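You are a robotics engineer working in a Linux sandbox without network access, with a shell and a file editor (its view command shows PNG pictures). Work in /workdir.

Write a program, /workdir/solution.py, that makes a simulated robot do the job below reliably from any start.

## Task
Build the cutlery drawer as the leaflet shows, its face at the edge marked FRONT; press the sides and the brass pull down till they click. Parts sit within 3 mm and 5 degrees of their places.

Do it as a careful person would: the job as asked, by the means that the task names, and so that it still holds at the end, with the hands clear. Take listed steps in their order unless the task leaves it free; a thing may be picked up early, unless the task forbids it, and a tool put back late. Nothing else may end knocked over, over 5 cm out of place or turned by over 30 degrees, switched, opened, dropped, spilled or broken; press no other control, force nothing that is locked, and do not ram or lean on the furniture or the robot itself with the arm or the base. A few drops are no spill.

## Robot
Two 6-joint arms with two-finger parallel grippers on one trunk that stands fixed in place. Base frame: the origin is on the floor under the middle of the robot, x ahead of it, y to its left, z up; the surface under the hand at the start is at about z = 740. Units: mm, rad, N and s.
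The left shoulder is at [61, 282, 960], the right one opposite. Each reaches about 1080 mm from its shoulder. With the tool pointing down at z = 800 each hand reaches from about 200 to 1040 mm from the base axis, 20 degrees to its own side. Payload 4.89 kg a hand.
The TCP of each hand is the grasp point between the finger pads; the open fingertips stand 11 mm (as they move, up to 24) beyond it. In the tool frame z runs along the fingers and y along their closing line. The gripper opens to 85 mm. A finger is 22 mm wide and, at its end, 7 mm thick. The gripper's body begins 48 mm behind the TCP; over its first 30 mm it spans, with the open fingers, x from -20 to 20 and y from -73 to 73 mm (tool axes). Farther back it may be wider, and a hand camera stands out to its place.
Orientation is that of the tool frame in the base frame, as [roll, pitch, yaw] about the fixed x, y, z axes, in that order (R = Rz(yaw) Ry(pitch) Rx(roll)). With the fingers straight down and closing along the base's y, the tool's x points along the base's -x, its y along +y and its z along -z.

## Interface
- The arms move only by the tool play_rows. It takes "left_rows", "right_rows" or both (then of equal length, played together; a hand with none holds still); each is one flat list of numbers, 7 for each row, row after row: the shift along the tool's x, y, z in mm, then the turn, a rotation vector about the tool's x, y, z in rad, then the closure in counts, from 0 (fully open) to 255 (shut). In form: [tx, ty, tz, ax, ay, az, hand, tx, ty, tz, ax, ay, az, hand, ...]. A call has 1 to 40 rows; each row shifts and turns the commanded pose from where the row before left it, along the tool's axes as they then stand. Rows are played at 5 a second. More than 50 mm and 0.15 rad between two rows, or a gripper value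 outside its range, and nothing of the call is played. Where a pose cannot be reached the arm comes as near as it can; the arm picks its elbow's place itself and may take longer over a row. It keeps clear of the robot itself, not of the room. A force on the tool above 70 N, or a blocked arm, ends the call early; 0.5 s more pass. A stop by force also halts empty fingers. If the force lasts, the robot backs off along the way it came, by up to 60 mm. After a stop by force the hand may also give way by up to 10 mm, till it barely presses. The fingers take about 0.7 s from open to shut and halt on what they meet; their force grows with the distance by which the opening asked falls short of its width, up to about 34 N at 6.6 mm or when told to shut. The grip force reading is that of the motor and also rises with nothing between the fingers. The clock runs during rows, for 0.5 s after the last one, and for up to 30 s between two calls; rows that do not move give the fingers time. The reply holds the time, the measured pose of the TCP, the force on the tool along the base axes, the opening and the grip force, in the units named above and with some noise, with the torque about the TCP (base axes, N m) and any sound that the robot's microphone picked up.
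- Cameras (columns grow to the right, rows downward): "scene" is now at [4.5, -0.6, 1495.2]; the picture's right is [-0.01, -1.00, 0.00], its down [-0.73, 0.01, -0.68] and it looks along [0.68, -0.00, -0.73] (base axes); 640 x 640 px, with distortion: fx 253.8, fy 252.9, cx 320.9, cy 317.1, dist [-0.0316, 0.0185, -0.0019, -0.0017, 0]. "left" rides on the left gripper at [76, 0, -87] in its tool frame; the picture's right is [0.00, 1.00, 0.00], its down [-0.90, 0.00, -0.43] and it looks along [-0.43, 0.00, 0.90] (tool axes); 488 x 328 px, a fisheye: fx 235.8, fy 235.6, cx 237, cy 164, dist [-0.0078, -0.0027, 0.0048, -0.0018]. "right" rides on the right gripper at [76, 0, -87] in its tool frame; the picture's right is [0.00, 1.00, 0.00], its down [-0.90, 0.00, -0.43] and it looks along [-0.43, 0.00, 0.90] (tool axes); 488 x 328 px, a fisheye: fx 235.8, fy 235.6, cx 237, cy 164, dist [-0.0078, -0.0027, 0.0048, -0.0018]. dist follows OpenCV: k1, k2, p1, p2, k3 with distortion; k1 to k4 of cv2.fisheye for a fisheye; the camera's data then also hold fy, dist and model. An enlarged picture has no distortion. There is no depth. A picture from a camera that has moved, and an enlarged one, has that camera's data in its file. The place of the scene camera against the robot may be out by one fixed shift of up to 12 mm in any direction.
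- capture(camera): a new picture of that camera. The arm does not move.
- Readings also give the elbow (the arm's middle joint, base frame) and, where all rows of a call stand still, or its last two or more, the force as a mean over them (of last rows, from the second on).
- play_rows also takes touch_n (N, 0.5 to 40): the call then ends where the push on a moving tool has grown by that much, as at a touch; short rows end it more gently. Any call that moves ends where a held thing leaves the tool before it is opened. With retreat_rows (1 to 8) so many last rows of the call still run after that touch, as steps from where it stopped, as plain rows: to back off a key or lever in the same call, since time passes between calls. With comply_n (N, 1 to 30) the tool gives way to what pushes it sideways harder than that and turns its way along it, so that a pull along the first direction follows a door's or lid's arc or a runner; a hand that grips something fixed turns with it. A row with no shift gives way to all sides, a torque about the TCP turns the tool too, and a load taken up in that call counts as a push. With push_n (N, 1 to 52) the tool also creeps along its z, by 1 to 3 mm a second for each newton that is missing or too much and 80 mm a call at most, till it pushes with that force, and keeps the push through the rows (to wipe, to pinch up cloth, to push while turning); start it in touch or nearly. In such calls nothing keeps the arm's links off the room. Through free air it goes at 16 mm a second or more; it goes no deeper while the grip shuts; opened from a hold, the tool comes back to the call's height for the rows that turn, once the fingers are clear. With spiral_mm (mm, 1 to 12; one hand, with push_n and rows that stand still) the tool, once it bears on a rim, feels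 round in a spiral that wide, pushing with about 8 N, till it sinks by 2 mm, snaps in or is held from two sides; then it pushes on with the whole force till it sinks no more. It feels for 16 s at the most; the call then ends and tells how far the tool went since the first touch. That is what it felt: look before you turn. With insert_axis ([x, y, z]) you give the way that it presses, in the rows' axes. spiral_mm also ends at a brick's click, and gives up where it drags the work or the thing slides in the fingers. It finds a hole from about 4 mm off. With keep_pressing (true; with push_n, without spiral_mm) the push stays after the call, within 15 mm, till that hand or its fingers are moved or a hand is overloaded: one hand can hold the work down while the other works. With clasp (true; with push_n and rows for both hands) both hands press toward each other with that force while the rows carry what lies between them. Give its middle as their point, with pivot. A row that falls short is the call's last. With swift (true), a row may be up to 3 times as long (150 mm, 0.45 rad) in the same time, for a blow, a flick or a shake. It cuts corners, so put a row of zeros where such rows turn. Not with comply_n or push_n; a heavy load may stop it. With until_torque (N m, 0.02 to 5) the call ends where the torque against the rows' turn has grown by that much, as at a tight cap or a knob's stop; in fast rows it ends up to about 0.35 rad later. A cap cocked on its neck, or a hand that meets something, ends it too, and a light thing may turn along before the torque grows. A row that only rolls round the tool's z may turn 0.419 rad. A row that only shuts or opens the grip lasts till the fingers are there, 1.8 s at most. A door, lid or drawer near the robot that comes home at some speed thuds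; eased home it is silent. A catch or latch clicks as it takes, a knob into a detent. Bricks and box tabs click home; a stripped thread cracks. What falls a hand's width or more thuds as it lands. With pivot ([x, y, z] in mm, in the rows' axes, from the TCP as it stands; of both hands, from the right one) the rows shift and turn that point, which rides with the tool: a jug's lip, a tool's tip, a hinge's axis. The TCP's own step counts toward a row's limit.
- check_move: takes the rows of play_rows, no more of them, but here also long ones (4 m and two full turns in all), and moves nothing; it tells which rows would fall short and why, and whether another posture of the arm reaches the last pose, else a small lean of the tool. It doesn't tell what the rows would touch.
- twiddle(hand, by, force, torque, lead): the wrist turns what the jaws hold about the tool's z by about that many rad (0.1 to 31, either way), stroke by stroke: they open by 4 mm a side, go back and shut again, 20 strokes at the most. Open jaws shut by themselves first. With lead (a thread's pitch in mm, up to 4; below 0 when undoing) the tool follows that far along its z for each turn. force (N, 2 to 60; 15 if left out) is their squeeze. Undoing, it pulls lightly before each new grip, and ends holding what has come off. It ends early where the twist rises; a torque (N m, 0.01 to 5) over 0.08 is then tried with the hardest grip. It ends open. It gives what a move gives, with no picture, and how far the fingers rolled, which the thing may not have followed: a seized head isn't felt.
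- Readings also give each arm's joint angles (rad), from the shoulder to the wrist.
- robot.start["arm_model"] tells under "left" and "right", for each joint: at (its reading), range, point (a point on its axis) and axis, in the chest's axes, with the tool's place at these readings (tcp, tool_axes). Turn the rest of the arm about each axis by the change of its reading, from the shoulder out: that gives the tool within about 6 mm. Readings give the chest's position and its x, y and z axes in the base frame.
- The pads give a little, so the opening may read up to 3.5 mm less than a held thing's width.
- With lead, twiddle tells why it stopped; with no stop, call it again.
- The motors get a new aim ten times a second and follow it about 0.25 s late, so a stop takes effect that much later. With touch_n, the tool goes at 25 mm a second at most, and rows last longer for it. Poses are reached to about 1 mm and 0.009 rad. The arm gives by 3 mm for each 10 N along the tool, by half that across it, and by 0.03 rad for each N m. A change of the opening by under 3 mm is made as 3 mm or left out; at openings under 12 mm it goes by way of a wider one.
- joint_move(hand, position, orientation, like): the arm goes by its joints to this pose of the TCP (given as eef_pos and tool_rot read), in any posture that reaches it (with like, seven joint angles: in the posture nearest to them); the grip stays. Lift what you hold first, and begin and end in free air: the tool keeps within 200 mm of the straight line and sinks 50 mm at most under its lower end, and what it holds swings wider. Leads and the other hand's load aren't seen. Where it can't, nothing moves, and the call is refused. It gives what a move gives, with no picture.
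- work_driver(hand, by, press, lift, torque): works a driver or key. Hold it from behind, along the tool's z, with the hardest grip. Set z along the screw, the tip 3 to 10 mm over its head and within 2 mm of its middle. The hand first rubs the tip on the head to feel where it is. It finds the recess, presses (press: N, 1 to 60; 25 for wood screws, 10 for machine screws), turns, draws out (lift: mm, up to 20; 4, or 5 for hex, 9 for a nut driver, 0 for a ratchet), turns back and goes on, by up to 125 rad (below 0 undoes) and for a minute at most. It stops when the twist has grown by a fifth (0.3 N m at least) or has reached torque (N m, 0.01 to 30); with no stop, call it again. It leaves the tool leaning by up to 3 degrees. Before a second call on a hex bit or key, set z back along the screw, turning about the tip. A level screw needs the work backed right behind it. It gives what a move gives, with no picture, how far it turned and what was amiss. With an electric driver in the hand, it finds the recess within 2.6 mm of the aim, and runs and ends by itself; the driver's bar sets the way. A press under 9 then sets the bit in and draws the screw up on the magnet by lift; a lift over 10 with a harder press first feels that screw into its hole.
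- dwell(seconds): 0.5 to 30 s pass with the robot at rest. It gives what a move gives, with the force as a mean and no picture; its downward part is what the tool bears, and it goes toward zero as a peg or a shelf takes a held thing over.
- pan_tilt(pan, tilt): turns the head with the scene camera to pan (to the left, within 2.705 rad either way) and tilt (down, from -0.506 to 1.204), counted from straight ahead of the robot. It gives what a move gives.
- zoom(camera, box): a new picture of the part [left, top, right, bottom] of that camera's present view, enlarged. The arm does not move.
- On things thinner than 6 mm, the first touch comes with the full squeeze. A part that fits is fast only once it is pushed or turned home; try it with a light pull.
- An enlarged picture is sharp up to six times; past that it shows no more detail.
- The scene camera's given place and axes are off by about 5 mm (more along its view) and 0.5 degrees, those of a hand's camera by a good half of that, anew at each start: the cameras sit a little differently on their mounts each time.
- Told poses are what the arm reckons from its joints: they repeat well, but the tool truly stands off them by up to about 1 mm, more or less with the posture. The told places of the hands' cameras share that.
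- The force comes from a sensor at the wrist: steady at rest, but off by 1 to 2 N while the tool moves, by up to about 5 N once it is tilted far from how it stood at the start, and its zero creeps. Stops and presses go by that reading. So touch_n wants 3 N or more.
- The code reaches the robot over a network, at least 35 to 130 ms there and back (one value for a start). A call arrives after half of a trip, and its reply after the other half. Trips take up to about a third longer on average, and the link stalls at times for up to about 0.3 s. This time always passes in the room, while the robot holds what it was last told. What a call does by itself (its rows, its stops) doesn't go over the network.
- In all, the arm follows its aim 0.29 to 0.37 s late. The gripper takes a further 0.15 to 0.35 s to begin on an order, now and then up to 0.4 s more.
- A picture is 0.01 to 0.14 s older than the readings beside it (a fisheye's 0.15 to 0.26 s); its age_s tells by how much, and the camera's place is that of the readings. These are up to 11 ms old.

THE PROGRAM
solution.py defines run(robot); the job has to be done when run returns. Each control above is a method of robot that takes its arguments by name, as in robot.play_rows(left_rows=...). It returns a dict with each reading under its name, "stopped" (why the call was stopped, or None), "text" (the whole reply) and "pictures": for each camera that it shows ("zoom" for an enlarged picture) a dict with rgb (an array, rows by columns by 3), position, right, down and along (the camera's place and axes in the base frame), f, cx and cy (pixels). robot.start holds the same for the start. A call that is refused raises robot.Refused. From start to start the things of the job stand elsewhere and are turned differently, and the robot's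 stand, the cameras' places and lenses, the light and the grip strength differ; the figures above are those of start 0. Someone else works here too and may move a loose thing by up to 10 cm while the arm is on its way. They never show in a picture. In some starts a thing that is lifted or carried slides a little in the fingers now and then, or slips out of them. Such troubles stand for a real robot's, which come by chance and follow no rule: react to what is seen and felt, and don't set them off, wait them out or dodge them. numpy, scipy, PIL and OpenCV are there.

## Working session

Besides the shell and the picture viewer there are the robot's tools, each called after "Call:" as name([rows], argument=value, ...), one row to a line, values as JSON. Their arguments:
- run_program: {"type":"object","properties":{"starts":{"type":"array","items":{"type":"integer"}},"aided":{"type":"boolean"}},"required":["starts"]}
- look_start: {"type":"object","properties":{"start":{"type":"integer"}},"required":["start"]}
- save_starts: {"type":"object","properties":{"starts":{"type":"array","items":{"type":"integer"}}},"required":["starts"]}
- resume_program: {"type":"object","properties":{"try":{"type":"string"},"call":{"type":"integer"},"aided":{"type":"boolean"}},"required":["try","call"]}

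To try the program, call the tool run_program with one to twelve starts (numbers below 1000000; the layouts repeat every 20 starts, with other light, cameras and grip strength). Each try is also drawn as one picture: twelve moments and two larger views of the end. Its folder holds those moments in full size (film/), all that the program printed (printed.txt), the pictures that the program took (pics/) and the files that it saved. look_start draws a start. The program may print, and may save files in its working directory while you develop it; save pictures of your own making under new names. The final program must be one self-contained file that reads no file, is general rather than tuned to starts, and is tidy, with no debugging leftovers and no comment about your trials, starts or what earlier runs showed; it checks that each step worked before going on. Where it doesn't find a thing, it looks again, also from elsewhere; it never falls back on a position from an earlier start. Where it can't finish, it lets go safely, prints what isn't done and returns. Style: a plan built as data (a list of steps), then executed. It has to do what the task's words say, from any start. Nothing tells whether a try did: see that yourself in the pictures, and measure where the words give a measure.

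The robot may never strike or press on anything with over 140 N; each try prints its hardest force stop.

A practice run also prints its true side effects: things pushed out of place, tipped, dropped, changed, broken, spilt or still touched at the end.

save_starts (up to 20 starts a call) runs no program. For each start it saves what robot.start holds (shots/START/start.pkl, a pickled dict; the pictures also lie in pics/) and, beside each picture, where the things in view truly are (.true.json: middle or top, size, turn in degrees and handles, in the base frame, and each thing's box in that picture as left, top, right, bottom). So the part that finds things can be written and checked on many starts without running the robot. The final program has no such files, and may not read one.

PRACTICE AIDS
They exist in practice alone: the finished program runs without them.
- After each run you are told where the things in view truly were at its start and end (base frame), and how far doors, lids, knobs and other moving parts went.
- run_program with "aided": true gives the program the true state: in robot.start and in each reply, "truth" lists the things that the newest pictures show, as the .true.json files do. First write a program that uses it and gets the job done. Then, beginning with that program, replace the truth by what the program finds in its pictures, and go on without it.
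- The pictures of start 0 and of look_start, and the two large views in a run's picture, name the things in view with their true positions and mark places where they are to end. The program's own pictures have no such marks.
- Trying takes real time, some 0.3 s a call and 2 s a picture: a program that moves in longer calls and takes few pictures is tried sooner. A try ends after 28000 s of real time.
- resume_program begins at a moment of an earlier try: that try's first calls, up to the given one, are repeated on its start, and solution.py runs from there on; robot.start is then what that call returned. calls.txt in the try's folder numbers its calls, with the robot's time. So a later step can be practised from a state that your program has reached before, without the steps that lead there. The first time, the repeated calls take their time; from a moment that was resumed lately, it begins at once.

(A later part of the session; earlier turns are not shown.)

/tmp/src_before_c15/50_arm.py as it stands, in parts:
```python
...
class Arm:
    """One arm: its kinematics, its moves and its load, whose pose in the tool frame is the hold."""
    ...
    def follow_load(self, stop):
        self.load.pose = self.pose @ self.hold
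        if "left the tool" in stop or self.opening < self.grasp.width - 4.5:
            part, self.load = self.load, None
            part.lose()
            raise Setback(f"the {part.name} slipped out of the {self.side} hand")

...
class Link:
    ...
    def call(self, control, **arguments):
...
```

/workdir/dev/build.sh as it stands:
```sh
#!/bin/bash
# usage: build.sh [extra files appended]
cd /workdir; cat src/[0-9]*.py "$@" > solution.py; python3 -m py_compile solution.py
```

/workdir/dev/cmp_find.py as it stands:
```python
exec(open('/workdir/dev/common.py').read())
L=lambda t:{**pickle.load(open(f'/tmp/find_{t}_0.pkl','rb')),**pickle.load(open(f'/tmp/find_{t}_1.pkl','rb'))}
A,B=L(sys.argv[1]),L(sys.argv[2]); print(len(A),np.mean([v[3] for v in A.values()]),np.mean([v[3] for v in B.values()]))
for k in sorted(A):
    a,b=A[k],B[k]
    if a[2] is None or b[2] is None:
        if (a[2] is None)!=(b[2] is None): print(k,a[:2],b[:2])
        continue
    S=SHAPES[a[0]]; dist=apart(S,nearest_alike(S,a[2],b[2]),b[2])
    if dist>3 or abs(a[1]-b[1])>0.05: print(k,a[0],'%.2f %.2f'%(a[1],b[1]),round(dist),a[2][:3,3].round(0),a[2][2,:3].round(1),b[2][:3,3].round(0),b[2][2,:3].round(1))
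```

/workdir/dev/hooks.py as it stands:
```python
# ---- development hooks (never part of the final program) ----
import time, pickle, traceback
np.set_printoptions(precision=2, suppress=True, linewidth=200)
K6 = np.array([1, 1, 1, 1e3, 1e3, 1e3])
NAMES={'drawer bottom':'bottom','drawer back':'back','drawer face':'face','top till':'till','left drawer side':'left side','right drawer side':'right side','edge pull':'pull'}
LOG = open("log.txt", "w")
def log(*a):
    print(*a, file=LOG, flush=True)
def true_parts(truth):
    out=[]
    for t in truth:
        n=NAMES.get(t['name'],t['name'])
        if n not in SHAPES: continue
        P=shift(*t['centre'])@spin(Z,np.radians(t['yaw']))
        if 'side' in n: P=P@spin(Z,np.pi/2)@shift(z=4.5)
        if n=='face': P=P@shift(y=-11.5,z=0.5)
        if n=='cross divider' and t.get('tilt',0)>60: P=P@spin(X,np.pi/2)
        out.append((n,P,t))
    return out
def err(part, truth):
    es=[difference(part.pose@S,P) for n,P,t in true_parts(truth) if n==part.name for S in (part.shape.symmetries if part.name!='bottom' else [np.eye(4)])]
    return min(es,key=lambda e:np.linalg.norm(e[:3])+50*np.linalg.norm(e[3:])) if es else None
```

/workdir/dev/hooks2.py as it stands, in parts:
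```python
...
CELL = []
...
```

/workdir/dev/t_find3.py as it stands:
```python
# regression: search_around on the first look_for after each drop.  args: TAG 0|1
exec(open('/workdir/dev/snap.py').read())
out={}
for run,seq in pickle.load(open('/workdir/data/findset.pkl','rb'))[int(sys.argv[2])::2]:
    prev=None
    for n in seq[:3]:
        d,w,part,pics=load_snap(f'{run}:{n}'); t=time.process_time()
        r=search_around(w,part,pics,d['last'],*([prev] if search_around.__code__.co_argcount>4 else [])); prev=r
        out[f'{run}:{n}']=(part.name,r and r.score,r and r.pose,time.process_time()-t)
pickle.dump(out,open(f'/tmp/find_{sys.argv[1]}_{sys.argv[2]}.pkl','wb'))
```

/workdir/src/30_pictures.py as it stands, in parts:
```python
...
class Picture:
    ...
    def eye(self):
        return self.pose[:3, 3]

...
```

```bash
cd /workdir && for i in $(seq 57); do pgrep -f t_find3.py >/dev/null || break; sleep 10; done; ls -la /tmp/find_new6* ; cat /tmp/f0.txt /tmp/f1.txt
```

```text
-rw-r--r-- 1 agent agent 11621 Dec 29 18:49 /tmp/find_new6_1.pkl
```

```bash
cd /workdir; ps aux | grep -c "[t]_find3"; ls -la /tmp/find_new6* ; cat /tmp/f0.txt /tmp/f1.txt; grep -n "burnt" src/30_pictures.py; python3 dev/unused.py
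```

```text
0
-rw-r--r-- 1 agent agent 13632 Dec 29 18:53 /tmp/find_new6_0.pkl
-rw-r--r-- 1 agent agent 11621 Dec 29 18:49 /tmp/find_new6_1.pkl
131:        that of the table, and pine or white may be burnt out."""
132:        tints, burnt = self.tints, self.smooth > 250
135:        masks["pine"] |= burnt[..., 0] & (tints[..., 1] > self.table_tint[1] + 0.03)
136:        masks["white"] |= burnt[..., 2]
unused def run
```

```bash
cd /workdir && export OMP_NUM_THREADS=1 OPENBLAS_NUM_THREADS=1; python3 dev/cmp_find.py new5 new6 | cut -c1-200
```

```text
113 21.39520480661062 19.712690519716812
030_start28:217 left side 0.78 0.78 4 [816. 114. 783.] [0.  0.1 1. ] [816. 116. 784.] [ 0. -0.  1.]
```

```bash
cd /workdir && for r in $(ls runs | grep -E '^(031|032|042|043)'); do awk -v r=${r: -3} '/^STEP/{name=$4" "$5} /^\[/{if($4!="get_clear"&&$4!="find"&&$4!="look_for"){act=$4; split($2,a,"#"); c0=a[2]}} /left the tool/ && /call/{row=$8; c=$2} /^SETBACK.*slipped/{pend=1; line=r" "name" "act" +"(c-c0)" row"row; row="-"; next} pend&&/^ +at /{last=$0} pend&&/^\[/&&($4=="pick"||$4=="park"||$4=="secure"){print line, "|", last, "|", $4; pend=0}' runs/$r/log.txt; done | sed -E 's/ err None//; s/ +/ /g; s/\[ /[/g; s/([0-9]{3})\.[0-9]*/\1/g' | cut -c1-130
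```

```text
203 long divider insert +1 row7 | at [848 222 770] up [-0.01 1. 0.01] | park
230 long divider insert +1 row9 | at [708 163 765] up [0. -0.01 1. ] | park
230 till insert +1 row5 | at [873 -465 749] up [0. 0. 1.] | pick
233 face pick +10 row7 | at [869 -346 797 ] up [-0. 0. 1.] | pick
234 long divider pick +10 row7 | at [815 285 772] up [-0. -0.06 1. ] | pick
234 long divider insert +1 row4 | at [817 286 773] up [-0. -0. 1.] | pick
234 short divider insert +1 row7 | at [846 266 766] up [0.01 1. 0.01] | park
246 left side insert +1 row4 | at [768 187 782] up [0. -0.72 0.69] | park
246 left side insert +5 row8 | at [642 22.17 788] up [-0.06 0.04 1. ] | pick
246 long divider insert +9 row4 | at [636 -96.39 794 ] up [-0.44 0.9 -0.01] | park
246 long divider pick +9 row7 | at [766 248 771] up [-0. 0.04 1. ] | pick
249 till insert +1 row8 | at [883 -259 751] up [-0. -0. 1.] | pick
249 till insert +1 row4 | at [884 -259 751] up [0. -0. 1.] | pick
239 back pick +9 row7 | at [670 -293 784] up [0. 0.01 1. ] | pick
239 short divider insert +1 row10 | at [683 160 750] up [-0.03 0.97 -0.22] | park
239 short divider insert +1 row9 | at [725 224 766] up [-0. 1. -0.] | park
239 pull insert +1 row8 | at [777 511 747] up [-0. -0. 1.] | pick
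240 right side insert +5 row8 | at [725 -86.5 788] up [0. -0.01 1. ] | secure
240 till insert +1 row4 | at [1064 -342 752] up [0. 0. 1.] | pick
240 till insert +1 row5 | at [1054 -335 752] up [0. 0. 1.] | pick
245 pull insert +1 row9 | at [913 143 747] up [0.01 -0.03 1. ] | pick
248 set_down +1 row15 | at [616 245 748] up [0.01 0.02 1. ] | park
```

```bash
cd /workdir && cat > dev/x_drop.py <<'E'
# ---- practice only: let parts fall while they are carried, to exercise the recovery ----
DROP = dict(rng=None, plan={}, chance=0.4)
_play0 = Arm.play
def _play_drop(self, poses, **options):
    if DROP['rng'] is None:
        DROP['rng'] = np.random.default_rng(int(abs(self.link.readings['right_eef_pos'][0] * 1000 + CELL[0].overview.eye[2] * 77)))
    rng, part = DROP['rng'], self.load
    if part and not options and len(poses) >= 4:
        plan = DROP['plan'].setdefault(id(part), [0 if rng.random() > DROP['chance'] else 1 if rng.random() < 0.75 else 2])
        plan[0] -= 1
        if plan[0] == 0:
            k = int(rng.integers(1, min(len(poses), 9)))
            poses = (poses + poses[-1:] * 3)[:k + 2]
            rows, aims = self.rows(poses[-40:])
            for row in rows[-3:]: row[6] = int(255 * (1 - (self.grasp.width + 7) / 85))
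            self.link.call('play_rows', **{f'{self.side}_rows': sum(rows, [])})
            self.aim = self.pose
            self.link.call('play_rows', **{f'{self.side}_rows': [0, 0, 0, 0, 0, 0, 255]})
            log('   TESTDROP', part.name, (self.pose @ self.hold)[:3, 3], 'opening', self.opening)
            self.follow_load('')
            return None
    return _play0(self, poses, **options)
Arm.play = _play_drop
ATTEMPTS = 7
E
bash dev/build.sh dev/hooks.py dev/hooks2.py dev/x_drop.py && echo built; df -h /workdir | tail -1
```

```text
built
/dev/vda        252G   35G   47G  43% /
```

Call:
run_program(starts=[50,51,52,53,54,55,56,57])

```text
start 50: the program ran to its end; ended at 1387 s after 713 calls; force stops 0; side effects: none; picture: runs/044_start50/film.png
truly, at the start (base frame, mm): drawer bottom middle [736.0, 31.0, 746.0], turned 93.0 degrees; inner front middle [625.0, -295.0, 784.0], turned -90.0 degrees; drawer back middle [670.0, -295.0, 784.0], turned -90.0 degrees; cross divider middle [508.0, -86.0, 762.0], turned 63.0 degrees; long divider middle [715.0, 310.0, 772.0], turned 0.0 degrees; long divider middle [715.0, 348.0, 772.0], turned 0.0 degrees; long divider middle [715.0, 386.0, 772.0], turned 0.0 degrees; short divider middle [669.0, 424.0, 772.0], turned 0.0 degrees; short divider middle [761.0, 424.0, 772.0], turned 0.0 degrees; drawer face middle [732.0, -295.0, 797.0], turned -90.0 degrees; top till middle [864.0, -386.0, 751.0], turned -105.0 degrees; left drawer side middle [715.0, 269.0, 779.0], turned -90.0 degrees; right drawer side middle [715.0, 225.0, 779.0], turned -90.0 degrees; edge pull middle [973.0, 335.0, 748.0], turned -147.0 degrees
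truly, at the end (base frame, mm): drawer bottom middle [669.0, 11.0, 746.0], turned 93.0 degrees; inner front middle [792.0, 17.0, 786.0], turned 93.0 degrees; drawer back middle [547.0, 4.0, 786.0], turned 93.0 degrees; cross divider middle [611.0, 7.0, 774.0], turned -87.0 degrees; long divider middle [705.0, -46.0, 774.0], turned 3.0 degrees; long divider middle [701.0, 12.0, 774.0], turned 3.0 degrees; long divider middle [698.0, 70.0, 774.0], turned 3.0 degrees; short divider middle [581.0, -33.0, 774.0], turned 4.0 degrees; short divider middle [577.0, 45.0, 774.0], turned 3.0 degrees; drawer face middle [803.0, 18.0, 790.0], turned 93.0 degrees; top till middle [582.0, 6.0, 808.0], turned -87.0 degrees; left drawer side middle [676.0, -112.0, 782.0], turned 93.0 degrees; right drawer side middle [662.0, 134.0, 782.0], turned 93.0 degrees; edge pull middle [824.0, 19.0, 829.0], turned 93.0 degrees

start 51: the program ran to its end; ended at 1074 s after 574 calls; force stops 0; side effects: none; picture: runs/044_start51/film.png
truly, at the start (base frame, mm): drawer bottom middle [701.0, 65.0, 746.0], turned -83.0 degrees; inner front middle [625.0, -245.0, 784.0], turned -90.0 degrees; drawer back middle [670.0, -245.0, 784.0], turned -90.0 degrees; cross divider middle [516.0, -213.0, 762.0], turned -130.0 degrees; long divider middle [715.0, 360.0, 772.0], turned 0.0 degrees; long divider middle [715.0, 398.0, 772.0], turned 0.0 degrees; long divider middle [715.0, 436.0, 772.0], turned 0.0 degrees; short divider middle [669.0, 474.0, 772.0], turned 0.0 degrees; short divider middle [761.0, 474.0, 772.0], turned 0.0 degrees; drawer face middle [732.0, -245.0, 797.0], turned -90.0 degrees; top till middle [961.0, -244.0, 751.0], turned -86.0 degrees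; left drawer side middle [715.0, 319.0, 779.0], turned -90.0 degrees; right drawer side middle [715.0, 275.0, 779.0], turned -90.0 degrees; edge pull middle [968.0, 450.0, 748.0], turned -26.0 degrees
truly, at the end (base frame, mm): drawer bottom middle [658.0, 68.0, 746.0], turned -80.0 degrees; inner front middle [537.0, 46.0, 786.0], turned -80.0 degrees; drawer back middle [780.0, 89.0, 786.0], turned 100.0 degrees; cross divider middle [716.0, 78.0, 774.0], turned -80.0 degrees; long divider middle [617.0, 120.0, 774.0], turned 10.0 degrees; long divider middle [626.0, 62.0, 774.0], turned 10.0 degrees; long divider middle [637.0, 5.0, 774.0], turned 10.0 degrees; short divider middle [741.0, 122.0, 774.0], turned 10.0 degrees; short divider middle [755.0, 45.0, 774.0], turned 10.0 degrees; drawer face middle [527.0, 46.0, 790.0], turned -80.0 degrees; top till middle [745.0, 83.0, 808.0], turned -80.0 degrees; left drawer side middle [637.0, 189.0, 782.0], turned -80.0 degrees; right drawer side middle [679.0, -53.0, 782.0], turned -80.0 degrees; edge pull middle [506.0, 42.0, 830.0], turned -80.0 degrees

start 52: the program ran to its end; ended at 284 s after 109 calls; force stops 0; side effects: none; picture: runs/044_start52/film.png
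truly, at the start (base frame, mm): drawer bottom middle [629.0, -112.0, 746.0], turned 178.0 degrees; inner front middle [625.0, -445.0, 784.0], turned -90.0 degrees; drawer back middle [670.0, -445.0, 784.0], turned -90.0 degrees; cross divider middle [519.0, -386.0, 762.0], turned 58.0 degrees; long divider middle [715.0, 160.0, 772.0], turned 0.0 degrees; long divider middle [715.0, 198.0, 772.0], turned 0.0 degrees; long divider middle [715.0, 236.0, 772.0], turned 0.0 degrees; short divider middle [669.0, 274.0, 772.0], turned 0.0 degrees; short divider middle [761.0, 274.0, 772.0], turned 0.0 degrees; drawer face middle [732.0, -445.0, 797.0], turned -90.0 degrees; top till middle [883.0, -400.0, 751.0], turned 91.0 degrees; left drawer side middle [715.0, 119.0, 779.0], turned -90.0 degrees; right drawer side middle [715.0, 75.0, 779.0], turned -90.0 degrees; edge pull middle [840.0, 349.0, 748.0], turned -9.0 degrees
truly, at the end (base frame, mm): drawer bottom middle [630.0, -129.0, 746.0], turned 178.0 degrees; inner front middle [625.0, -445.0, 784.0], turned -90.0 degrees; drawer back middle [670.0, -445.0, 784.0], turned -90.0 degrees; cross divider middle [739.0, -665.0, 762.0], turned 13.0 degrees; long divider middle [715.0, 160.0, 772.0], turned 0.0 degrees; long divider middle [715.0, 198.0, 772.0], turned 0.0 degrees; long divider middle [715.0, 236.0, 772.0], turned 0.0 degrees; short divider middle [669.0, 274.0, 772.0], turned 0.0 degrees; short divider middle [761.0, 274.0, 772.0], turned 0.0 degrees; drawer face middle [732.0, -445.0, 797.0], turned -90.0 degrees; top till middle [883.0, -400.0, 751.0], turned 91.0 degrees; left drawer side middle [715.0, 119.0, 779.0], turned -90.0 degrees; right drawer side middle [715.0, 75.0, 779.0], turned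 -90.0 degrees; edge pull middle [840.0, 349.0, 748.0], turned -9.0 degrees
Given up: the word FRONT isn't to be seen. Not done: laying out the bottom, building in the left side, building in the right side, building in the inner front, building in the back, building in the cross divider, building in the long divider, building in the long divider, building in the long divider, building in the short divider, building in the short divider, building in the face, building in the pull, building in the till, making sure of the catches.

start 53: the program ran to its end; ended at 1103 s after 532 calls; force stops 0; side effects: none; picture: runs/044_start53/film.png
truly, at the start (base frame, mm): drawer bottom middle [804.0, -12.0, 746.0], turned 84.0 degrees; inner front middle [775.0, -345.0, 784.0], turned -90.0 degrees; drawer back middle [820.0, -345.0, 784.0], turned -90.0 degrees; cross divider middle [651.0, -299.0, 762.0], turned -62.0 degrees; long divider middle [865.0, 260.0, 772.0], turned 0.0 degrees; long divider middle [865.0, 298.0, 772.0], turned 0.0 degrees; long divider middle [865.0, 336.0, 772.0], turned 0.0 degrees; short divider middle [819.0, 374.0, 772.0], turned 0.0 degrees; short divider middle [911.0, 374.0, 772.0], turned 0.0 degrees; drawer face middle [882.0, -345.0, 797.0], turned -90.0 degrees; top till middle [1017.0, -411.0, 751.0], turned 64.0 degrees; left drawer side middle [865.0, 219.0, 779.0], turned -90.0 degrees; right drawer side middle [865.0, 175.0, 779.0], turned -90.0 degrees; edge pull middle [950.0, 460.0, 748.0], turned -65.0 degrees
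truly, at the end (base frame, mm): drawer bottom middle [750.0, -11.0, 746.0], turned 84.0 degrees; inner front middle [873.0, -25.0, 786.0], turned 84.0 degrees; drawer back middle [628.0, 3.0, 786.0], turned 84.0 degrees; cross divider middle [692.0, -4.0, 774.0], turned 84.0 degrees; long divider middle [777.0, -72.0, 774.0], turned -7.0 degrees; long divider middle [783.0, -15.0, 774.0], turned -7.0 degrees; long divider middle [789.0, 43.0, 774.0], turned -7.0 degrees; short divider middle [746.0, 206.0, 744.0], turned -3.0 degrees; short divider middle [911.0, 374.0, 772.0], turned 0.0 degrees; drawer face middle [882.0, -345.0, 797.0], turned -90.0 degrees; top till middle [1017.0, -411.0, 751.0], turned 64.0 degrees; left drawer side middle [737.0, -133.0, 782.0], turned 84.0 degrees; right drawer side middle [764.0, 111.0, 782.0], turned 84.0 degrees; edge pull middle [950.0, 460.0, 748.0], turned -65.0 degrees
Given up: the left hand got no hold of the short divider. Not done: building in the short divider, building in the short divider, building in the face, building in the pull, building in the till, making sure of the catches.

start 54: the program ran to its end; ended at 1984 s after 984 calls; force stops 0; side effects: dr pull on the floor; picture: runs/044_start54/film.png
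truly, at the start (base frame, mm): drawer bottom middle [754.0, -78.0, 746.0], turned -95.0 degrees; inner front middle [725.0, -395.0, 784.0], turned -90.0 degrees; drawer back middle [770.0, -395.0, 784.0], turned -90.0 degrees; cross divider middle [611.0, -333.0, 746.0], turned 103.0 degrees; long divider middle [815.0, 210.0, 772.0], turned 0.0 degrees; long divider middle [815.0, 248.0, 772.0], turned 0.0 degrees; long divider middle [815.0, 286.0, 772.0], turned 0.0 degrees; short divider middle [769.0, 324.0, 772.0], turned 0.0 degrees; short divider middle [861.0, 324.0, 772.0], turned 0.0 degrees; drawer face middle [832.0, -395.0, 797.0], turned -90.0 degrees; top till middle [928.0, -401.0, 751.0], turned -81.0 degrees; left drawer side middle [815.0, 169.0, 779.0], turned -90.0 degrees; right drawer side middle [815.0, 125.0, 779.0], turned -90.0 degrees; edge pull middle [1039.0, 317.0, 748.0], turned -20.0 degrees
truly, at the end (base frame, mm): drawer bottom middle [728.0, -60.0, 746.0], turned -94.0 degrees; inner front middle [605.0, -52.0, 786.0], turned -94.0 degrees; drawer back middle [851.0, -68.0, 786.0], turned -94.0 degrees; cross divider middle [786.0, -64.0, 774.0], turned 86.0 degrees; long divider middle [700.0, 0.0, 774.0], turned -4.0 degrees; long divider middle [696.0, -58.0, 774.0], turned -4.0 degrees; long divider middle [692.0, -116.0, 774.0], turned -4.0 degrees; short divider middle [822.0, -27.0, 774.0], turned -4.0 degrees; short divider middle [816.0, -105.0, 774.0], turned -4.0 degrees; drawer face middle [595.0, -51.0, 790.0], turned -94.0 degrees; top till middle [928.0, -401.0, 751.0], turned -81.0 degrees; left drawer side middle [736.0, 63.0, 782.0], turned -94.0 degrees; right drawer side middle [720.0, -183.0, 782.0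], turned -94.0 degrees; edge pull middle [441.0, -465.0, 8.0], turned 174.0 degrees
Given up: the pull isn't to be seen. Not done: building in the pull, building in the till, making sure of the catches.

start 55: the program ran to its end; ended at 1088 s after 501 calls; force stops 0; side effects: none; picture: runs/044_start55/film.png
truly, at the start (base frame, mm): drawer bottom middle [783.0, -29.0, 746.0], turned -100.0 degrees; inner front middle [725.0, -345.0, 784.0], turned -90.0 degrees; drawer back middle [770.0, -345.0, 784.0], turned -90.0 degrees; cross divider middle [617.0, -324.0, 762.0], turned -93.0 degrees; long divider middle [815.0, 260.0, 772.0], turned 0.0 degrees; long divider middle [815.0, 298.0, 772.0], turned 0.0 degrees; long divider middle [815.0, 336.0, 772.0], turned 0.0 degrees; short divider middle [769.0, 374.0, 772.0], turned 0.0 degrees; short divider middle [861.0, 374.0, 772.0], turned 0.0 degrees; drawer face middle [832.0, -345.0, 797.0], turned -90.0 degrees; top till middle [986.0, -425.0, 751.0], turned 53.0 degrees; left drawer side middle [815.0, 219.0, 779.0], turned -90.0 degrees; right drawer side middle [815.0, 175.0, 779.0], turned -90.0 degrees; edge pull middle [635.0, 302.0, 748.0], turned -104.0 degrees
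truly, at the end (base frame, mm): drawer bottom middle [729.0, -7.0, 746.0], turned -97.0 degrees; inner front middle [607.0, 7.0, 786.0], turned -97.0 degrees; drawer back middle [851.0, -21.0, 786.0], turned -97.0 degrees; cross divider middle [787.0, -13.0, 774.0], turned -97.0 degrees; long divider middle [704.0, 54.0, 774.0], turned -7.0 degrees; long divider middle [697.0, -3.0, 774.0], turned -7.0 degrees; long divider middle [690.0, -61.0, 774.0], turned -7.0 degrees; short divider middle [824.0, 21.0, 774.0], turned -7.0 degrees; short divider middle [815.0, -56.0, 774.0], turned -7.0 degrees; drawer face middle [796.0, -275.0, 799.0], turned -98.0 degrees; top till middle [986.0, -425.0, 751.0], turned 53.0 degrees; left drawer side middle [743.0, 115.0, 782.0], turned -97.0 degrees; right drawer side middle [715.0, -129.0, 782.0], turned -97.0 degrees; edge pull middle [635.0, 302.0, 748.0], turned -104.0 degrees
Given up: no hand can take the face to its seat. Not done: building in the face, building in the pull, building in the till, making sure of the catches.

start 56: the program ran to its end; ended at 1435 s after 719 calls; force stops 0; side effects: none; picture: runs/044_start56/film.png
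truly, at the start (base frame, mm): drawer bottom middle [708.0, -55.0, 746.0], turned -87.0 degrees; inner front middle [625.0, -395.0, 784.0], turned -90.0 degrees; drawer back middle [670.0, -395.0, 784.0], turned -90.0 degrees; cross divider middle [580.0, -395.0, 772.0], turned -90.0 degrees; long divider middle [715.0, 210.0, 772.0], turned 0.0 degrees; long divider middle [715.0, 248.0, 772.0], turned 0.0 degrees; long divider middle [715.0, 286.0, 772.0], turned 0.0 degrees; short divider middle [669.0, 324.0, 772.0], turned 0.0 degrees; short divider middle [761.0, 324.0, 772.0], turned 0.0 degrees; drawer face middle [732.0, -395.0, 797.0], turned -90.0 degrees; top till middle [838.0, -354.0, 751.0], turned -110.0 degrees; left drawer side middle [715.0, 169.0, 779.0], turned -90.0 degrees; right drawer side middle [715.0, 125.0, 779.0], turned -90.0 degrees; edge pull middle [775.0, 401.0, 748.0], turned 86.0 degrees
truly, at the end (base frame, mm): drawer bottom middle [665.0, -75.0, 746.0], turned -87.0 degrees; inner front middle [542.0, -82.0, 786.0], turned 93.0 degrees; drawer back middle [788.0, -68.0, 786.0], turned -87.0 degrees; cross divider middle [723.0, -72.0, 774.0], turned -87.0 degrees; long divider middle [629.0, -19.0, 774.0], turned 3.0 degrees; long divider middle [632.0, -77.0, 774.0], turned 3.0 degrees; long divider middle [636.0, -135.0, 774.0], turned 3.0 degrees; short divider middle [754.0, -31.0, 774.0], turned -176.0 degrees; short divider middle [758.0, -108.0, 774.0], turned -176.0 degrees; drawer face middle [532.0, -83.0, 790.0], turned -87.0 degrees; top till middle [752.0, -70.0, 808.0], turned -86.0 degrees; left drawer side middle [658.0, 48.0, 782.0], turned -87.0 degrees; right drawer side middle [673.0, -198.0, 782.0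], turned -87.0 degrees; edge pull middle [511.0, -84.0, 829.0], turned -87.0 degrees

start 57: the program ran to its end; ended at 1322 s after 707 calls; force stops 0; side effects: none; picture: runs/044_start57/film.png
truly, at the start (base frame, mm): drawer bottom middle [806.0, 4.0, 746.0], turned 93.0 degrees; inner front middle [725.0, -345.0, 784.0], turned -90.0 degrees; drawer back middle [770.0, -345.0, 784.0], turned -90.0 degrees; cross divider middle [787.0, -172.0, 762.0], turned -179.0 degrees; long divider middle [815.0, 260.0, 772.0], turned 0.0 degrees; long divider middle [815.0, 298.0, 772.0], turned 0.0 degrees; long divider middle [815.0, 336.0, 772.0], turned 0.0 degrees; short divider middle [769.0, 374.0, 772.0], turned 0.0 degrees; short divider middle [861.0, 374.0, 772.0], turned 0.0 degrees; drawer face middle [832.0, -345.0, 797.0], turned -90.0 degrees; top till middle [1002.0, -367.0, 751.0], turned -158.0 degrees; left drawer side middle [815.0, 219.0, 779.0], turned -90.0 degrees; right drawer side middle [815.0, 175.0, 779.0], turned -90.0 degrees; edge pull middle [1100.0, 312.0, 748.0], turned -172.0 degrees
truly, at the end (base frame, mm): drawer bottom middle [714.0, -34.0, 746.0], turned 94.0 degrees; inner front middle [837.0, -25.0, 786.0], turned 94.0 degrees; drawer back middle [591.0, -42.0, 786.0], turned 94.0 degrees; cross divider middle [656.0, -38.0, 774.0], turned 94.0 degrees; long divider middle [750.0, -89.0, 774.0], turned 4.0 degrees; long divider middle [746.0, -31.0, 774.0], turned 4.0 degrees; long divider middle [743.0, 27.0, 774.0], turned -176.0 degrees; short divider middle [626.0, -78.0, 774.0], turned 4.0 degrees; short divider middle [620.0, -1.0, 774.0], turned 3.0 degrees; drawer face middle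 [847.0, -25.0, 790.0], turned 94.0 degrees; top till middle [627.0, -39.0, 808.0], turned -86.0 degrees; left drawer side middle [722.0, -156.0, 782.0], turned 94.0 degrees; right drawer side middle [706.0, 89.0, 782.0], turned 94.0 degrees; edge pull middle [869.0, -23.0, 829.0], turned 94.0 degrees
```

```bash
cd /workdir && ls runs | tail -12 && cat src/80_survey.py
```

```text
043_start244
043_start245
043_start247
043_start248
044_start50
044_start51
044_start52
044_start53
044_start54
044_start55
044_start56
044_start57
# ---------------------------------------------------------------------------------------------
# Finding things
# ---------------------------------------------------------------------------------------------

SURE, LIKELY, DOUBTFUL = 0.72, 0.6, 0.48
FLOATING = (12.0, 12.0, 12.0, 0.01, 0.01, 0.06)
CLOSE = (4.0, 4.0, 2.0, 0.03, 0.03, 0.04)
STANDING = (6.0, 6.0, 0.05, 0.002, 0.002, 0.06)
SLIDING = (5.0, 5.0, 0.3, 0.001, 0.001, 0.03)
POSTURE_ERROR = (0.7, 0.7, 0.6, 0.0005, 0.0005, 0.001)
SEARCH_ORDER = ("inner front", "back", "face", "till", "right side", "left side", "cross divider",
                "long divider", "short divider", "pull")


def usual_rests(name):
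    """How the part stands on the table or in a rack."""
    half = SHAPES[name].half
    return [shift(z=TABLE + floor + half[2]) for floor in (0, RACK_FLOOR)[:1 + (half[1] < 10)]]


def odd_rests(name, floors):
    """How the thing may lie or lean, rolled about its length or with one end raised, at these
    heights above the table.  A short thing may also stand on its end."""
    shape = SHAPES[name]
    rolls = np.arange(4 if len(shape.symmetries) > 2 else 8) * np.pi / 4
    slopes = [slope for slope in np.minimum((12, 30) / shape.half[0], 0.72) if slope > 0.19]
    turns = [spin(X, roll) for roll in rolls]
    raises = [np.arcsin(slope) for slope in slopes] + [np.pi / 2] * int(shape.half[0] < 40)
    raises += [-angle for angle in raises if len(shape.symmetries) < 4]
    turns += [spin(Y, angle) @ turn for angle in raises
              for turn in (turns[::2] if abs(angle) < 1 else turns[:1])]
    return [shift(z=TABLE + floor - shape.boxes.at(turn).lowest()) @ turn
            for turn in turns for floor in floors]


def rivals(world, part):
    """The names of the parts, not yet found, that this one may be taken for."""
    return [other.name for other in world.parts
            if other.pose is None and other.name == LOOKALIKES.get(part.name)]


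def search(world, part, pictures, rests, spread, region):
    """The best finding of the part in a region of the table, or None."""
    known = world.solids(without=[part]).grown(1.5)
    poses = candidates(pictures, part.shape, rests, spread, known, region, 6)
    return identify(part.name, poses, pictures, spread, known, rivals(world, part))


def search_upright(world, part, pictures, region):
    return search(world, part, pictures, usual_rests(part.name), RESTING, region)


def unexplained(world, part, pictures):
    """The pictures without the edges of the other things that are known."""
    others = world.edges(without=[part]), world.solids(without=[part, world.leaflet])
    return [picture.without(*others, world.leaflet.boxes()) for picture in pictures]


def search_fallen(world, part, pictures, region):
    pictures = unexplained(world, part, pictures)
    return search(world, part, pictures, odd_rests(part.name, (4,)), LEANING, region)


def tiles(cell):
    """Enlarged pictures of the whole table."""
    (front, right), (_, left) = cell.world.table
    return [cell.from_afar(np.array([front + 270, y, TABLE]), 280)
            for y in np.linspace(right + 190, left - 190, 5)]


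def sweep(cell):
    """Pictures from the hands, of one piece of the table after the other."""
    for x, y in ((780, 350), (780, -350), (1000, -380), (1000, 380), (560, 400), (560, 0),
                 (560, -400), (950, 0), (850, -600), (850, 600)):
        place = np.array([x, y, TABLE])
        picture = cell.view(cell.nearest(place)[0], place, 330)
        if picture:
            yield picture


def ink(picture, pose, known):
    """The shares of print and of hidden spots on the strip where the word FRONT would be."""
    points = carry(pose, np.mgrid[-70:70:1.0, -105:-65:1.0, 6:7].transpose(1, 2, 3, 0)[:, :, 0])
    pixels = picture.project(points)
    hidden = (known + picture.arms.grown(4)).hide(picture.eye, points.reshape(-1, 3))
    seen = picture.shows(pixels) & ~hidden.reshape(points.shape[:2])
    light = picture.sample(picture.smooth.mean(2), pixels)
    ground = cv2.morphologyEx(light, cv2.MORPH_CLOSE, np.ones((11, 11), np.uint8))
    return np.mean(seen & (light < 0.87 * ground)), np.mean(~seen)


def turn_to_front(world, pictures):
    """Turn the bottom's frame so that the printed edge is its front; returns whether the print
    itself was seen."""
    known = world.solids(without=[world.bottom]).grown(5)
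    poses = [world.bottom.pose, world.bottom.pose @ HALF_TURN["z"]]
    shares = np.array([np.mean([ink(picture, pose, known) for picture in pictures], 0)
                       for pose in poses])
    world.bottom.pose = poses[np.argmax(shares @ (1, 0.01))]
    return shares[:, 0].max() > 0.015


def lying(pose):
    """The bottom's pose, laid flat on the table."""
    return shift(*pose[:2, 3], TABLE + SHAPES["bottom"].half[2]) @ spin(Z, heading(pose))


def fit_hand_mounts(pictures, pose):
    """Fit the bottom, from this pose on, and the mounts of the hands' cameras to the pictures."""
    shape, estimate = SHAPES["bottom"], Estimate(pose, (15, 15, 0.3, 0.001, 0.001, 0.05))
    mounts = list(dict.fromkeys(picture.mount for picture in pictures))
    for mount in mounts:
        mount.adjust(-mount.change)
    sightings = [Sighting(picture, shape, estimate, Boxes()) for picture in pictures]
    fit(sightings, [estimate], (30, 15, 8))
    fit(sightings, [estimate, *mounts], (8, 4, 2))
    for sighting in sightings:
        sighting.estimate = Estimate(estimate.pose, POSTURE_ERROR)
    fit(sightings, [*(sighting.estimate for sighting in sightings), *mounts], (4, 2, 1))
    return judge(pictures, shape, estimate.pose, Boxes())


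def calibrate(cell, far_pictures):
    """Find the bottom, and on it how the cameras sit on their mounts.  Returns the pictures."""
    world, bottom, scene = cell.world, cell.world.bottom, cell.mounts["scene"]
    seen = search(world, bottom, far_pictures, usual_rests("bottom"), FLOATING, world.table)
    if not seen or seen.score < 0.3:
        raise Setback("the drawer's bottom isn't to be seen")
    bottom.pose = lying(seen.pose)
    views = [cell.view(arm, bottom.pose[:3, 3], distance, arm.sign * turn) for arm in cell.arms
             for distance, turn in ((330, -0.3), (280, -1.4), (250, 0.9))]
    pictures = [picture for picture in views if picture]
    crosswise = bottom.pose, bottom.pose @ spin(Z, np.pi / 2)
    finding = fit_hand_mounts(
        pictures, max(crosswise, key=lambda pose: fit_hand_mounts(pictures, pose).evidence))
    if finding.score < 0.3:
        raise Setback("the hands' cameras don't show the drawer's bottom where it seemed to be")
    bottom.pose = finding.pose
    scene.adjust(np.r_[(bottom.pose - seen.pose)[:3, 3] @ cell.overview.told[:3, :3], 0, 0, 0])
    fit([Sighting(picture, bottom.shape, Estimate(bottom.pose, RESTING), Boxes())
         for picture in far_pictures], [scene], (8, 4, 2, 1))
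    return pictures


def find_leaflet(world, picture):
    """The leaflet leans away from the robot; find where its white foot meets the table."""
    half = world.leaflet.shape.half
    rest = shift(z=TABLE + 6) @ spin(X, -0.62) @ shift(z=half[2])
    rim = np.array([(x, 0, -1) for x in np.linspace(-1, 1, 12)]
                   + [(x, 0, z) for x in (-1, 1) for z in np.linspace(-0.9, -0.5, 4)])
    turns = np.array([spin(Z, yaw - np.pi / 2) @ rest for yaw in np.linspace(-0.3, 0.3, 13)])
    (front, right), (rear, left) = world.table
    places = np.mgrid[front + 200:rear:10, right + 250:left - 250:15, 0:1].reshape(3, -1).T
    rates = np.zeros((len(turns), len(places)))
    for (colour, margin), (row, turn) in itertools.product((("white", -8), ("table", 12)),
                                                           enumerate(turns)):
        pixels = picture.project(places[:, None] + carry(turn, rim * (half + margin)))
        rates[row] += picture.sample(np.uint8(picture.colours[colour]), pixels).mean(1)
    row, column = np.unravel_index(rates.argmax(), rates.shape)
    pose = shift(*places[column]) @ turns[row]
    finding = refine([picture], world.leaflet.shape, pose, RESTING, Boxes(), (12, 6))
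    world.leaflet.pose = finding.pose


def sunk(world, part, pictures, above):
    """The finding of the part somewhere straight under a pose, or None."""
    known = world.solids(without=[part])
    poses = (raised(squared(above), -drop) for drop in range(0, 200, 5))
    poses = itertools.takewhile(
        lambda pose: clearance(part.shape.boxes.at(pose), known.grown(-3)) > -3, poses)
    poses = sorted(poses, key=lambda pose: -judge(pictures, part.shape, pose, known).score)
    return identify(part.name, poses[:3], pictures, LEANING, known, rivals(world, part))


def improved(world, part, pictures, finding, gain):
    """A part may be fitted along some of its edges only; vary its pose while that gains enough."""
    known = world.solids(without=[part]).grown(1.5)
    while finding and 0.35 < finding.score < 0.88 - gain:
        poses = [pose for varied_by in (tipped, shifted)
                 for pose in varied_by(pictures, part.shape, finding.pose, known)]
        other = identify(part.name, poses, pictures, LEANING, known, rivals(world, part))
        if not other or other.score < finding.score + gain or other.merit < finding.merit:
            break
        finding = other
    return finding


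def refit_neighbours(world, pictures, place):
    """Fit the loose parts round a place anew: what has fallen there may have pushed them."""
    for part in world.loose:
        if np.linalg.norm(part.pose[:2, 3] - place[:2]) < 200:
            known = world.solids(without=[part]).grown(1.5)
            finding = refine(pictures, part.shape, part.pose, CLOSE, known, (5.0, 2.5, 1.2, 0.8))
            before = judge(pictures, part.shape, part.pose, known)
            world.accept(part, finding, max(LIKELY, before.score + 0.1))


def search_around(world, part, pictures, near, before):
    """The best finding of a part that stands, or has fallen, near a pose; or None.  The newest
    pictures are searched, also without what is known, and the finding before is weighed anew."""
    if part.last_pose is not None:
        refit_neighbours(world, pictures, near[:3, 3])
    shape, known = part.shape, world.solids(without=[part]).grown(1.5)
    region, drawer = world.around(near[:3, 3], 260), world.drawer().boxes.at(world.bottom.pose)
    by_drawer = len(world.built) > 1 and shape.hull.at(near).gap(drawer, 150) < 150
    rests = odd_rests(part.name, (4, 22, 57, 80) if by_drawer else (4, 22))
    remainders = unexplained(world, part, pictures)
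    poses = [before.pose] if before else []
    for views in (pictures, remainders):
        guesses = candidates(views[-3:], shape, rests, LEANING, known, region, 400)
        poses += list(agreed(views, shape, guesses, known, 5))
    standing = search_upright(world, part, pictures, region)
    findings = [sunk(world, part, remainders, near),
                standing and judge(remainders, shape, standing.pose, known),
                identify(part.name, poses, remainders, LEANING, known, rivals(world, part))]
    log('   found', [f and (round(f.score, 2), round(f.merit)) for f in findings])
    return improved(world, part, remainders, likeliest(findings), 0.03)


def look_for(cell, part, near):
    """Look for a part near a pose, from more and more sides and each time at the best finding
    so far; returns whether it was found."""
    place, pictures, finding = np.r_[near[:2, 3], TABLE + 20], [], None
    for choice, turn, least in ((0, 0.0, SURE), (0, 1.3, LIKELY), (1, 0.0, LIKELY),
                                (0, -1.3, DOUBTFUL)):
        arm = cell.nearest(place)[choice]
        picture = cell.view(arm, place, 300, turn)
        if picture:
            close_by = surroundings(place, part.shape.half[0] + 90)
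            pictures += [picture, cell.zoom(arm.side, picture, close_by),
                         cell.from_afar(place, 260)]
            finding = search_around(cell.world, part, pictures, near, finding)
            if finding and finding.score > 0.4:
                in_view = np.linalg.norm(finding.pose[:3, 3] - place) < 100
                if cell.world.accept(part, finding, least if in_view else SURE):
                    return True
                place = finding.pose[:3, 3]
    return False


def find_parts(cell, pictures):
    """Find the missing parts, the plainest first.  What is unsure is looked at from close by."""
    world, more = cell.world, sweep(cell)

    def missing():
        return [part for name in SEARCH_ORDER for part in world.parts
                if part.name == name and part.pose is None]

    for count in (2, 4, 4):
        pictures = pictures + list(itertools.islice(more, count if missing() else 0))
        for part in missing():
            world.accept(part, search_upright(world, part, pictures, world.table), SURE)
        for part in missing():
            finding = search_upright(world, part, pictures, world.table)
            if not world.accept(part, finding, SURE):
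                finding = likeliest([finding, search_fallen(world, part, pictures, world.table)])
                if finding and not world.accept(part, finding, SURE) and finding.score > 0.4:
                    look_for(cell, part, finding.pose)


def rack_goes_on(slot, pictures, known):
    """Whether the pictures show the long edges of a rack at this slot."""
    along = slot.axes[0][:, 0]
    points = slot.centres[0] + RACK_HEIGHT / 2 * Z + np.outer(np.linspace(-50, 50, 12), along)
    edges = Edges(points, np.tile(along, (12, 1)), np.tile(20 * Z, (12, 2, 1)), np.zeros(12, bool))
    clarities = [picture.match(seen, 10)[2] for picture in pictures
                 for seen in [picture.visible(edges, known)] if len(seen.points)]
    return len(clarities) > 0 and np.concatenate(clarities).mean() > 0.6


def map_racks(world, pictures):
    """Note the racks under the parts, with their empty slots."""
    known = world.solids().grown(12)
    for slot in (rack_slot(part.shape, part.pose) for part in world.loose):
        if not len(slot) or slot.gap(world.bottom.boxes()) < -5:
            continue
        world.racks += slot
        for step in (-20 * slot.axes[0][:, 1], 20 * slot.axes[0][:, 1]):
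            beyond = (slot.at(shift(*(count * step))) for count in range(1, 6))
            world.racks += joined(itertools.takewhile(
                lambda empty: rack_goes_on(empty, pictures, known), beyond))


def map_table(world, pictures):
    """Note how far the table's top reaches."""
    xs, ys = np.arange(300.0, 1400.0, 10.0), np.arange(-950.0, 951.0, 10.0)
    spots = np.stack(np.meshgrid(xs, ys, [TABLE], indexing="ij"), -1)[:, :, 0]
    bare = np.zeros(spots.shape[:2], np.uint8)
    for picture in pictures:
        pixels = picture.project(spots)
        bare |= picture.shows(pixels) & picture.sample(np.uint8(picture.colours["table"]), pixels)
    bare = cv2.morphologyEx(bare, cv2.MORPH_OPEN, np.ones((4, 4), np.uint8))
    labels = cv2.connectedComponents(bare)[1]
    top = (labels > 0) & (np.bincount(labels.ravel())[labels] > 400)
    rows, columns = xs[top.sum(1) > 15], ys[top.sum(0) > 12]
    if min(len(rows), len(columns)) < 40:
        raise Setback("the table isn't to be seen")
    world.table = np.array([[rows[0] + 22, columns[0]], [rows[-1], columns[-1]]])


def survey(cell):
    """Find everything on the table."""
    world = cell.world
    for arm in cell.arms:
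        cell.rest(arm)
    whole = cell.from_afar(np.array([750.0, 0.0, TABLE]), 760)
    map_table(world, [whole])
    far_pictures = tiles(cell)
    near_pictures = calibrate(cell, far_pictures)
    map_table(world, [whole])
    find_leaflet(world, whole)
    find_parts(cell, far_pictures + near_pictures[::3])
    turn_to_front(world, near_pictures)
    map_racks(world, far_pictures)


def find(cell, part):
    """Find a part that isn't where it was: first near there, then anywhere."""
    if part.last_pose is None or not look_for(cell, part, part.last_pose):
        for arm in cell.arms:
            cell.rest(arm)
        find_parts(cell, tiles(cell))
    if part.pose is None:
        raise Setback(f"the {part.name} isn't to be seen")


def find_lost(cell):
    for part in cell.world.parts:
        if part.pose is None and part.last_pose is not None:
            find(cell, part)


def confirm(world, part, pictures, least, earlier=()):
    """Measure a loose part from close by, and make sure that it is what and where it was: that
    it scores the least that is asked in the newest pictures."""
    twins = [other for other in world.loose if other.name == LOOKALIKES.get(part.name)]
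    known, before = world.solids(without=[part]).grown(1.5), part.pose
    names = [twin.name for twin in twins]
    poses = [before] + ([] if earlier else shifted(pictures, part.shape, before, known))
    squares = [world.settled(part.shape, squared(pose)) for pose in poses]
    finding, square = (identify(part.name, starts, [*earlier, *pictures], spread, known, names)
                       for starts, spread in ((poses, CLOSE), (squares, STANDING)))
    if square and (not finding or square.score > finding.score - 0.05):
        finding = square
    if finding and not earlier:
        finding = improved(world, part, pictures, finding, max(0.14, SURE - finding.score))
    log('   scores', finding and (round(finding.score, 2), round(judge(pictures, part.shape, finding.pose, known).score, 2)))
    if not finding or judge(pictures, part.shape, finding.pose, known).score < least:
        for unsure in [part] + ([] if finding else twins):
            unsure.lose()
        raise Setback(f"the {part.name} isn't where it was")
    part.pose = nearest_alike(part.shape, world.settled(part.shape, finding.pose), before)
    if apart(part.shape, part.pose, before) > 12:
        raise Setback(f"the {part.name} stands otherwise than it seemed")


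def measure_drawer(world, pictures, mounts=()):
    """Fit the drawer, as far as it is built, and the given mounts to the pictures; search them
    if the drawer has moved.  Returns its sightings."""
    shape, before = world.drawer(), lying(world.bottom.pose)
    known = world.solids(without=world.built).grown(3)
    finding = refine(pictures, shape, before, SLIDING, known, (5.0, 2.5, 1.2, 0.8), mounts)
    if finding.score < SURE:
        poses = candidates(pictures, world.drawer([shape.colour]), usual_rests("bottom"), RESTING,
                           known, world.around(before[:3, 3], 330), 4)
        poses = [lying(nearest_alike(shape, pose, before)) for pose in poses]
        poses += [before @ shift(*way) for way in 12 * np.array([X, -X, Y, -Y])]
        finding = max([finding] + [refine(pictures, shape, pose, SLIDING, known) for pose in poses],
                      key=lambda found: found.score)
    log('   drawer %.2f' % finding.score)
    close_by = judge(pictures[:1], shape, finding.pose, known)
    world.drawer_doubted = max(finding.score, close_by.score) < 0.4
    if world.drawer_doubted:
        raise Setback("the drawer isn't where it was")
    world.set_drawer(lying(finding.pose))
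    estimate = Estimate(world.bottom.pose, SLIDING)
    return [Sighting(picture, shape, estimate, known) for picture in pictures]


def look_at_drawer(cell):
    """Measure the drawer from above, or from afar if no hand gets there; returns the pictures."""
    place = cell.world.bottom.pose[:3, 3]
    views = (cell.view(arm, place, 290) for arm in cell.nearest(place))
    pictures = [next(filter(None, views), None) or cell.from_afar(place, 300)]
    measure_drawer(cell.world, pictures)
    return pictures


@dataclass
class Refit:
    """A way to fit a part anew: how far the fit may stray, the changes to start it from, round
    by round, and the rating that makes a wider one needless."""
    spread: tuple
    rounds: list
    enough: float = SURE

    def apply(self, part, pictures, known, pivot):
        """How well the pictures bear out the best fit, and its sightings."""
        best = part.pose
        for changes in self.rounds:
            fits = []
            for change in changes:
                estimate = Estimate(pivot @ change @ inverse(pivot) @ best, self.spread, pivot)
                sightings = [Sighting(picture, part.shape, estimate, known) for picture in pictures]
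                fit(sightings, [estimate])
                score = judge(pictures, part.shape, estimate.pose, known).score
                fits.append((score - apart(part.shape, estimate.pose, part.pose) / 800, sightings))
            rating, sightings = max(fits, key=lambda fitted: fitted[0])
            best = sightings[0].estimate.pose
        return rating, sightings


def measure_part(world, part, pictures, pivot, refits, drawer):
    """Fit the part about the pivot, more and more widely while it fits badly, and then together
    with the drawer's sightings and the cameras' mounts.  A wider fit counts only if it is better
    on the whole and hardly worse in any picture.  Returns how well the part fits."""
    known, rating, shares = world.solids(without=[part]).grown(0.5), -np.inf, 0.0
    for refit in refits:
        new_rating, new_sightings = refit.apply(part, pictures, known, pivot)
        new_shares = np.array([judge([picture], part.shape, new_sightings[0].estimate.pose,
                                     known).score for picture in pictures])
        if new_rating > rating + 0.08 and np.all(new_shares > shares - 0.18):
            rating, sightings, shares = new_rating, new_sightings, new_shares
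        if rating > refit.enough:
            break
    unknowns = [estimate for sighting in sightings + drawer
                for estimate in (sighting.estimate, sighting.picture.mount)]
    fit(sightings + drawer, list(dict.fromkeys(unknowns)))
    part.pose = sightings[0].estimate.pose
    if drawer:
        world.set_drawer(level(drawer[0].estimate.pose))
    return rating
```

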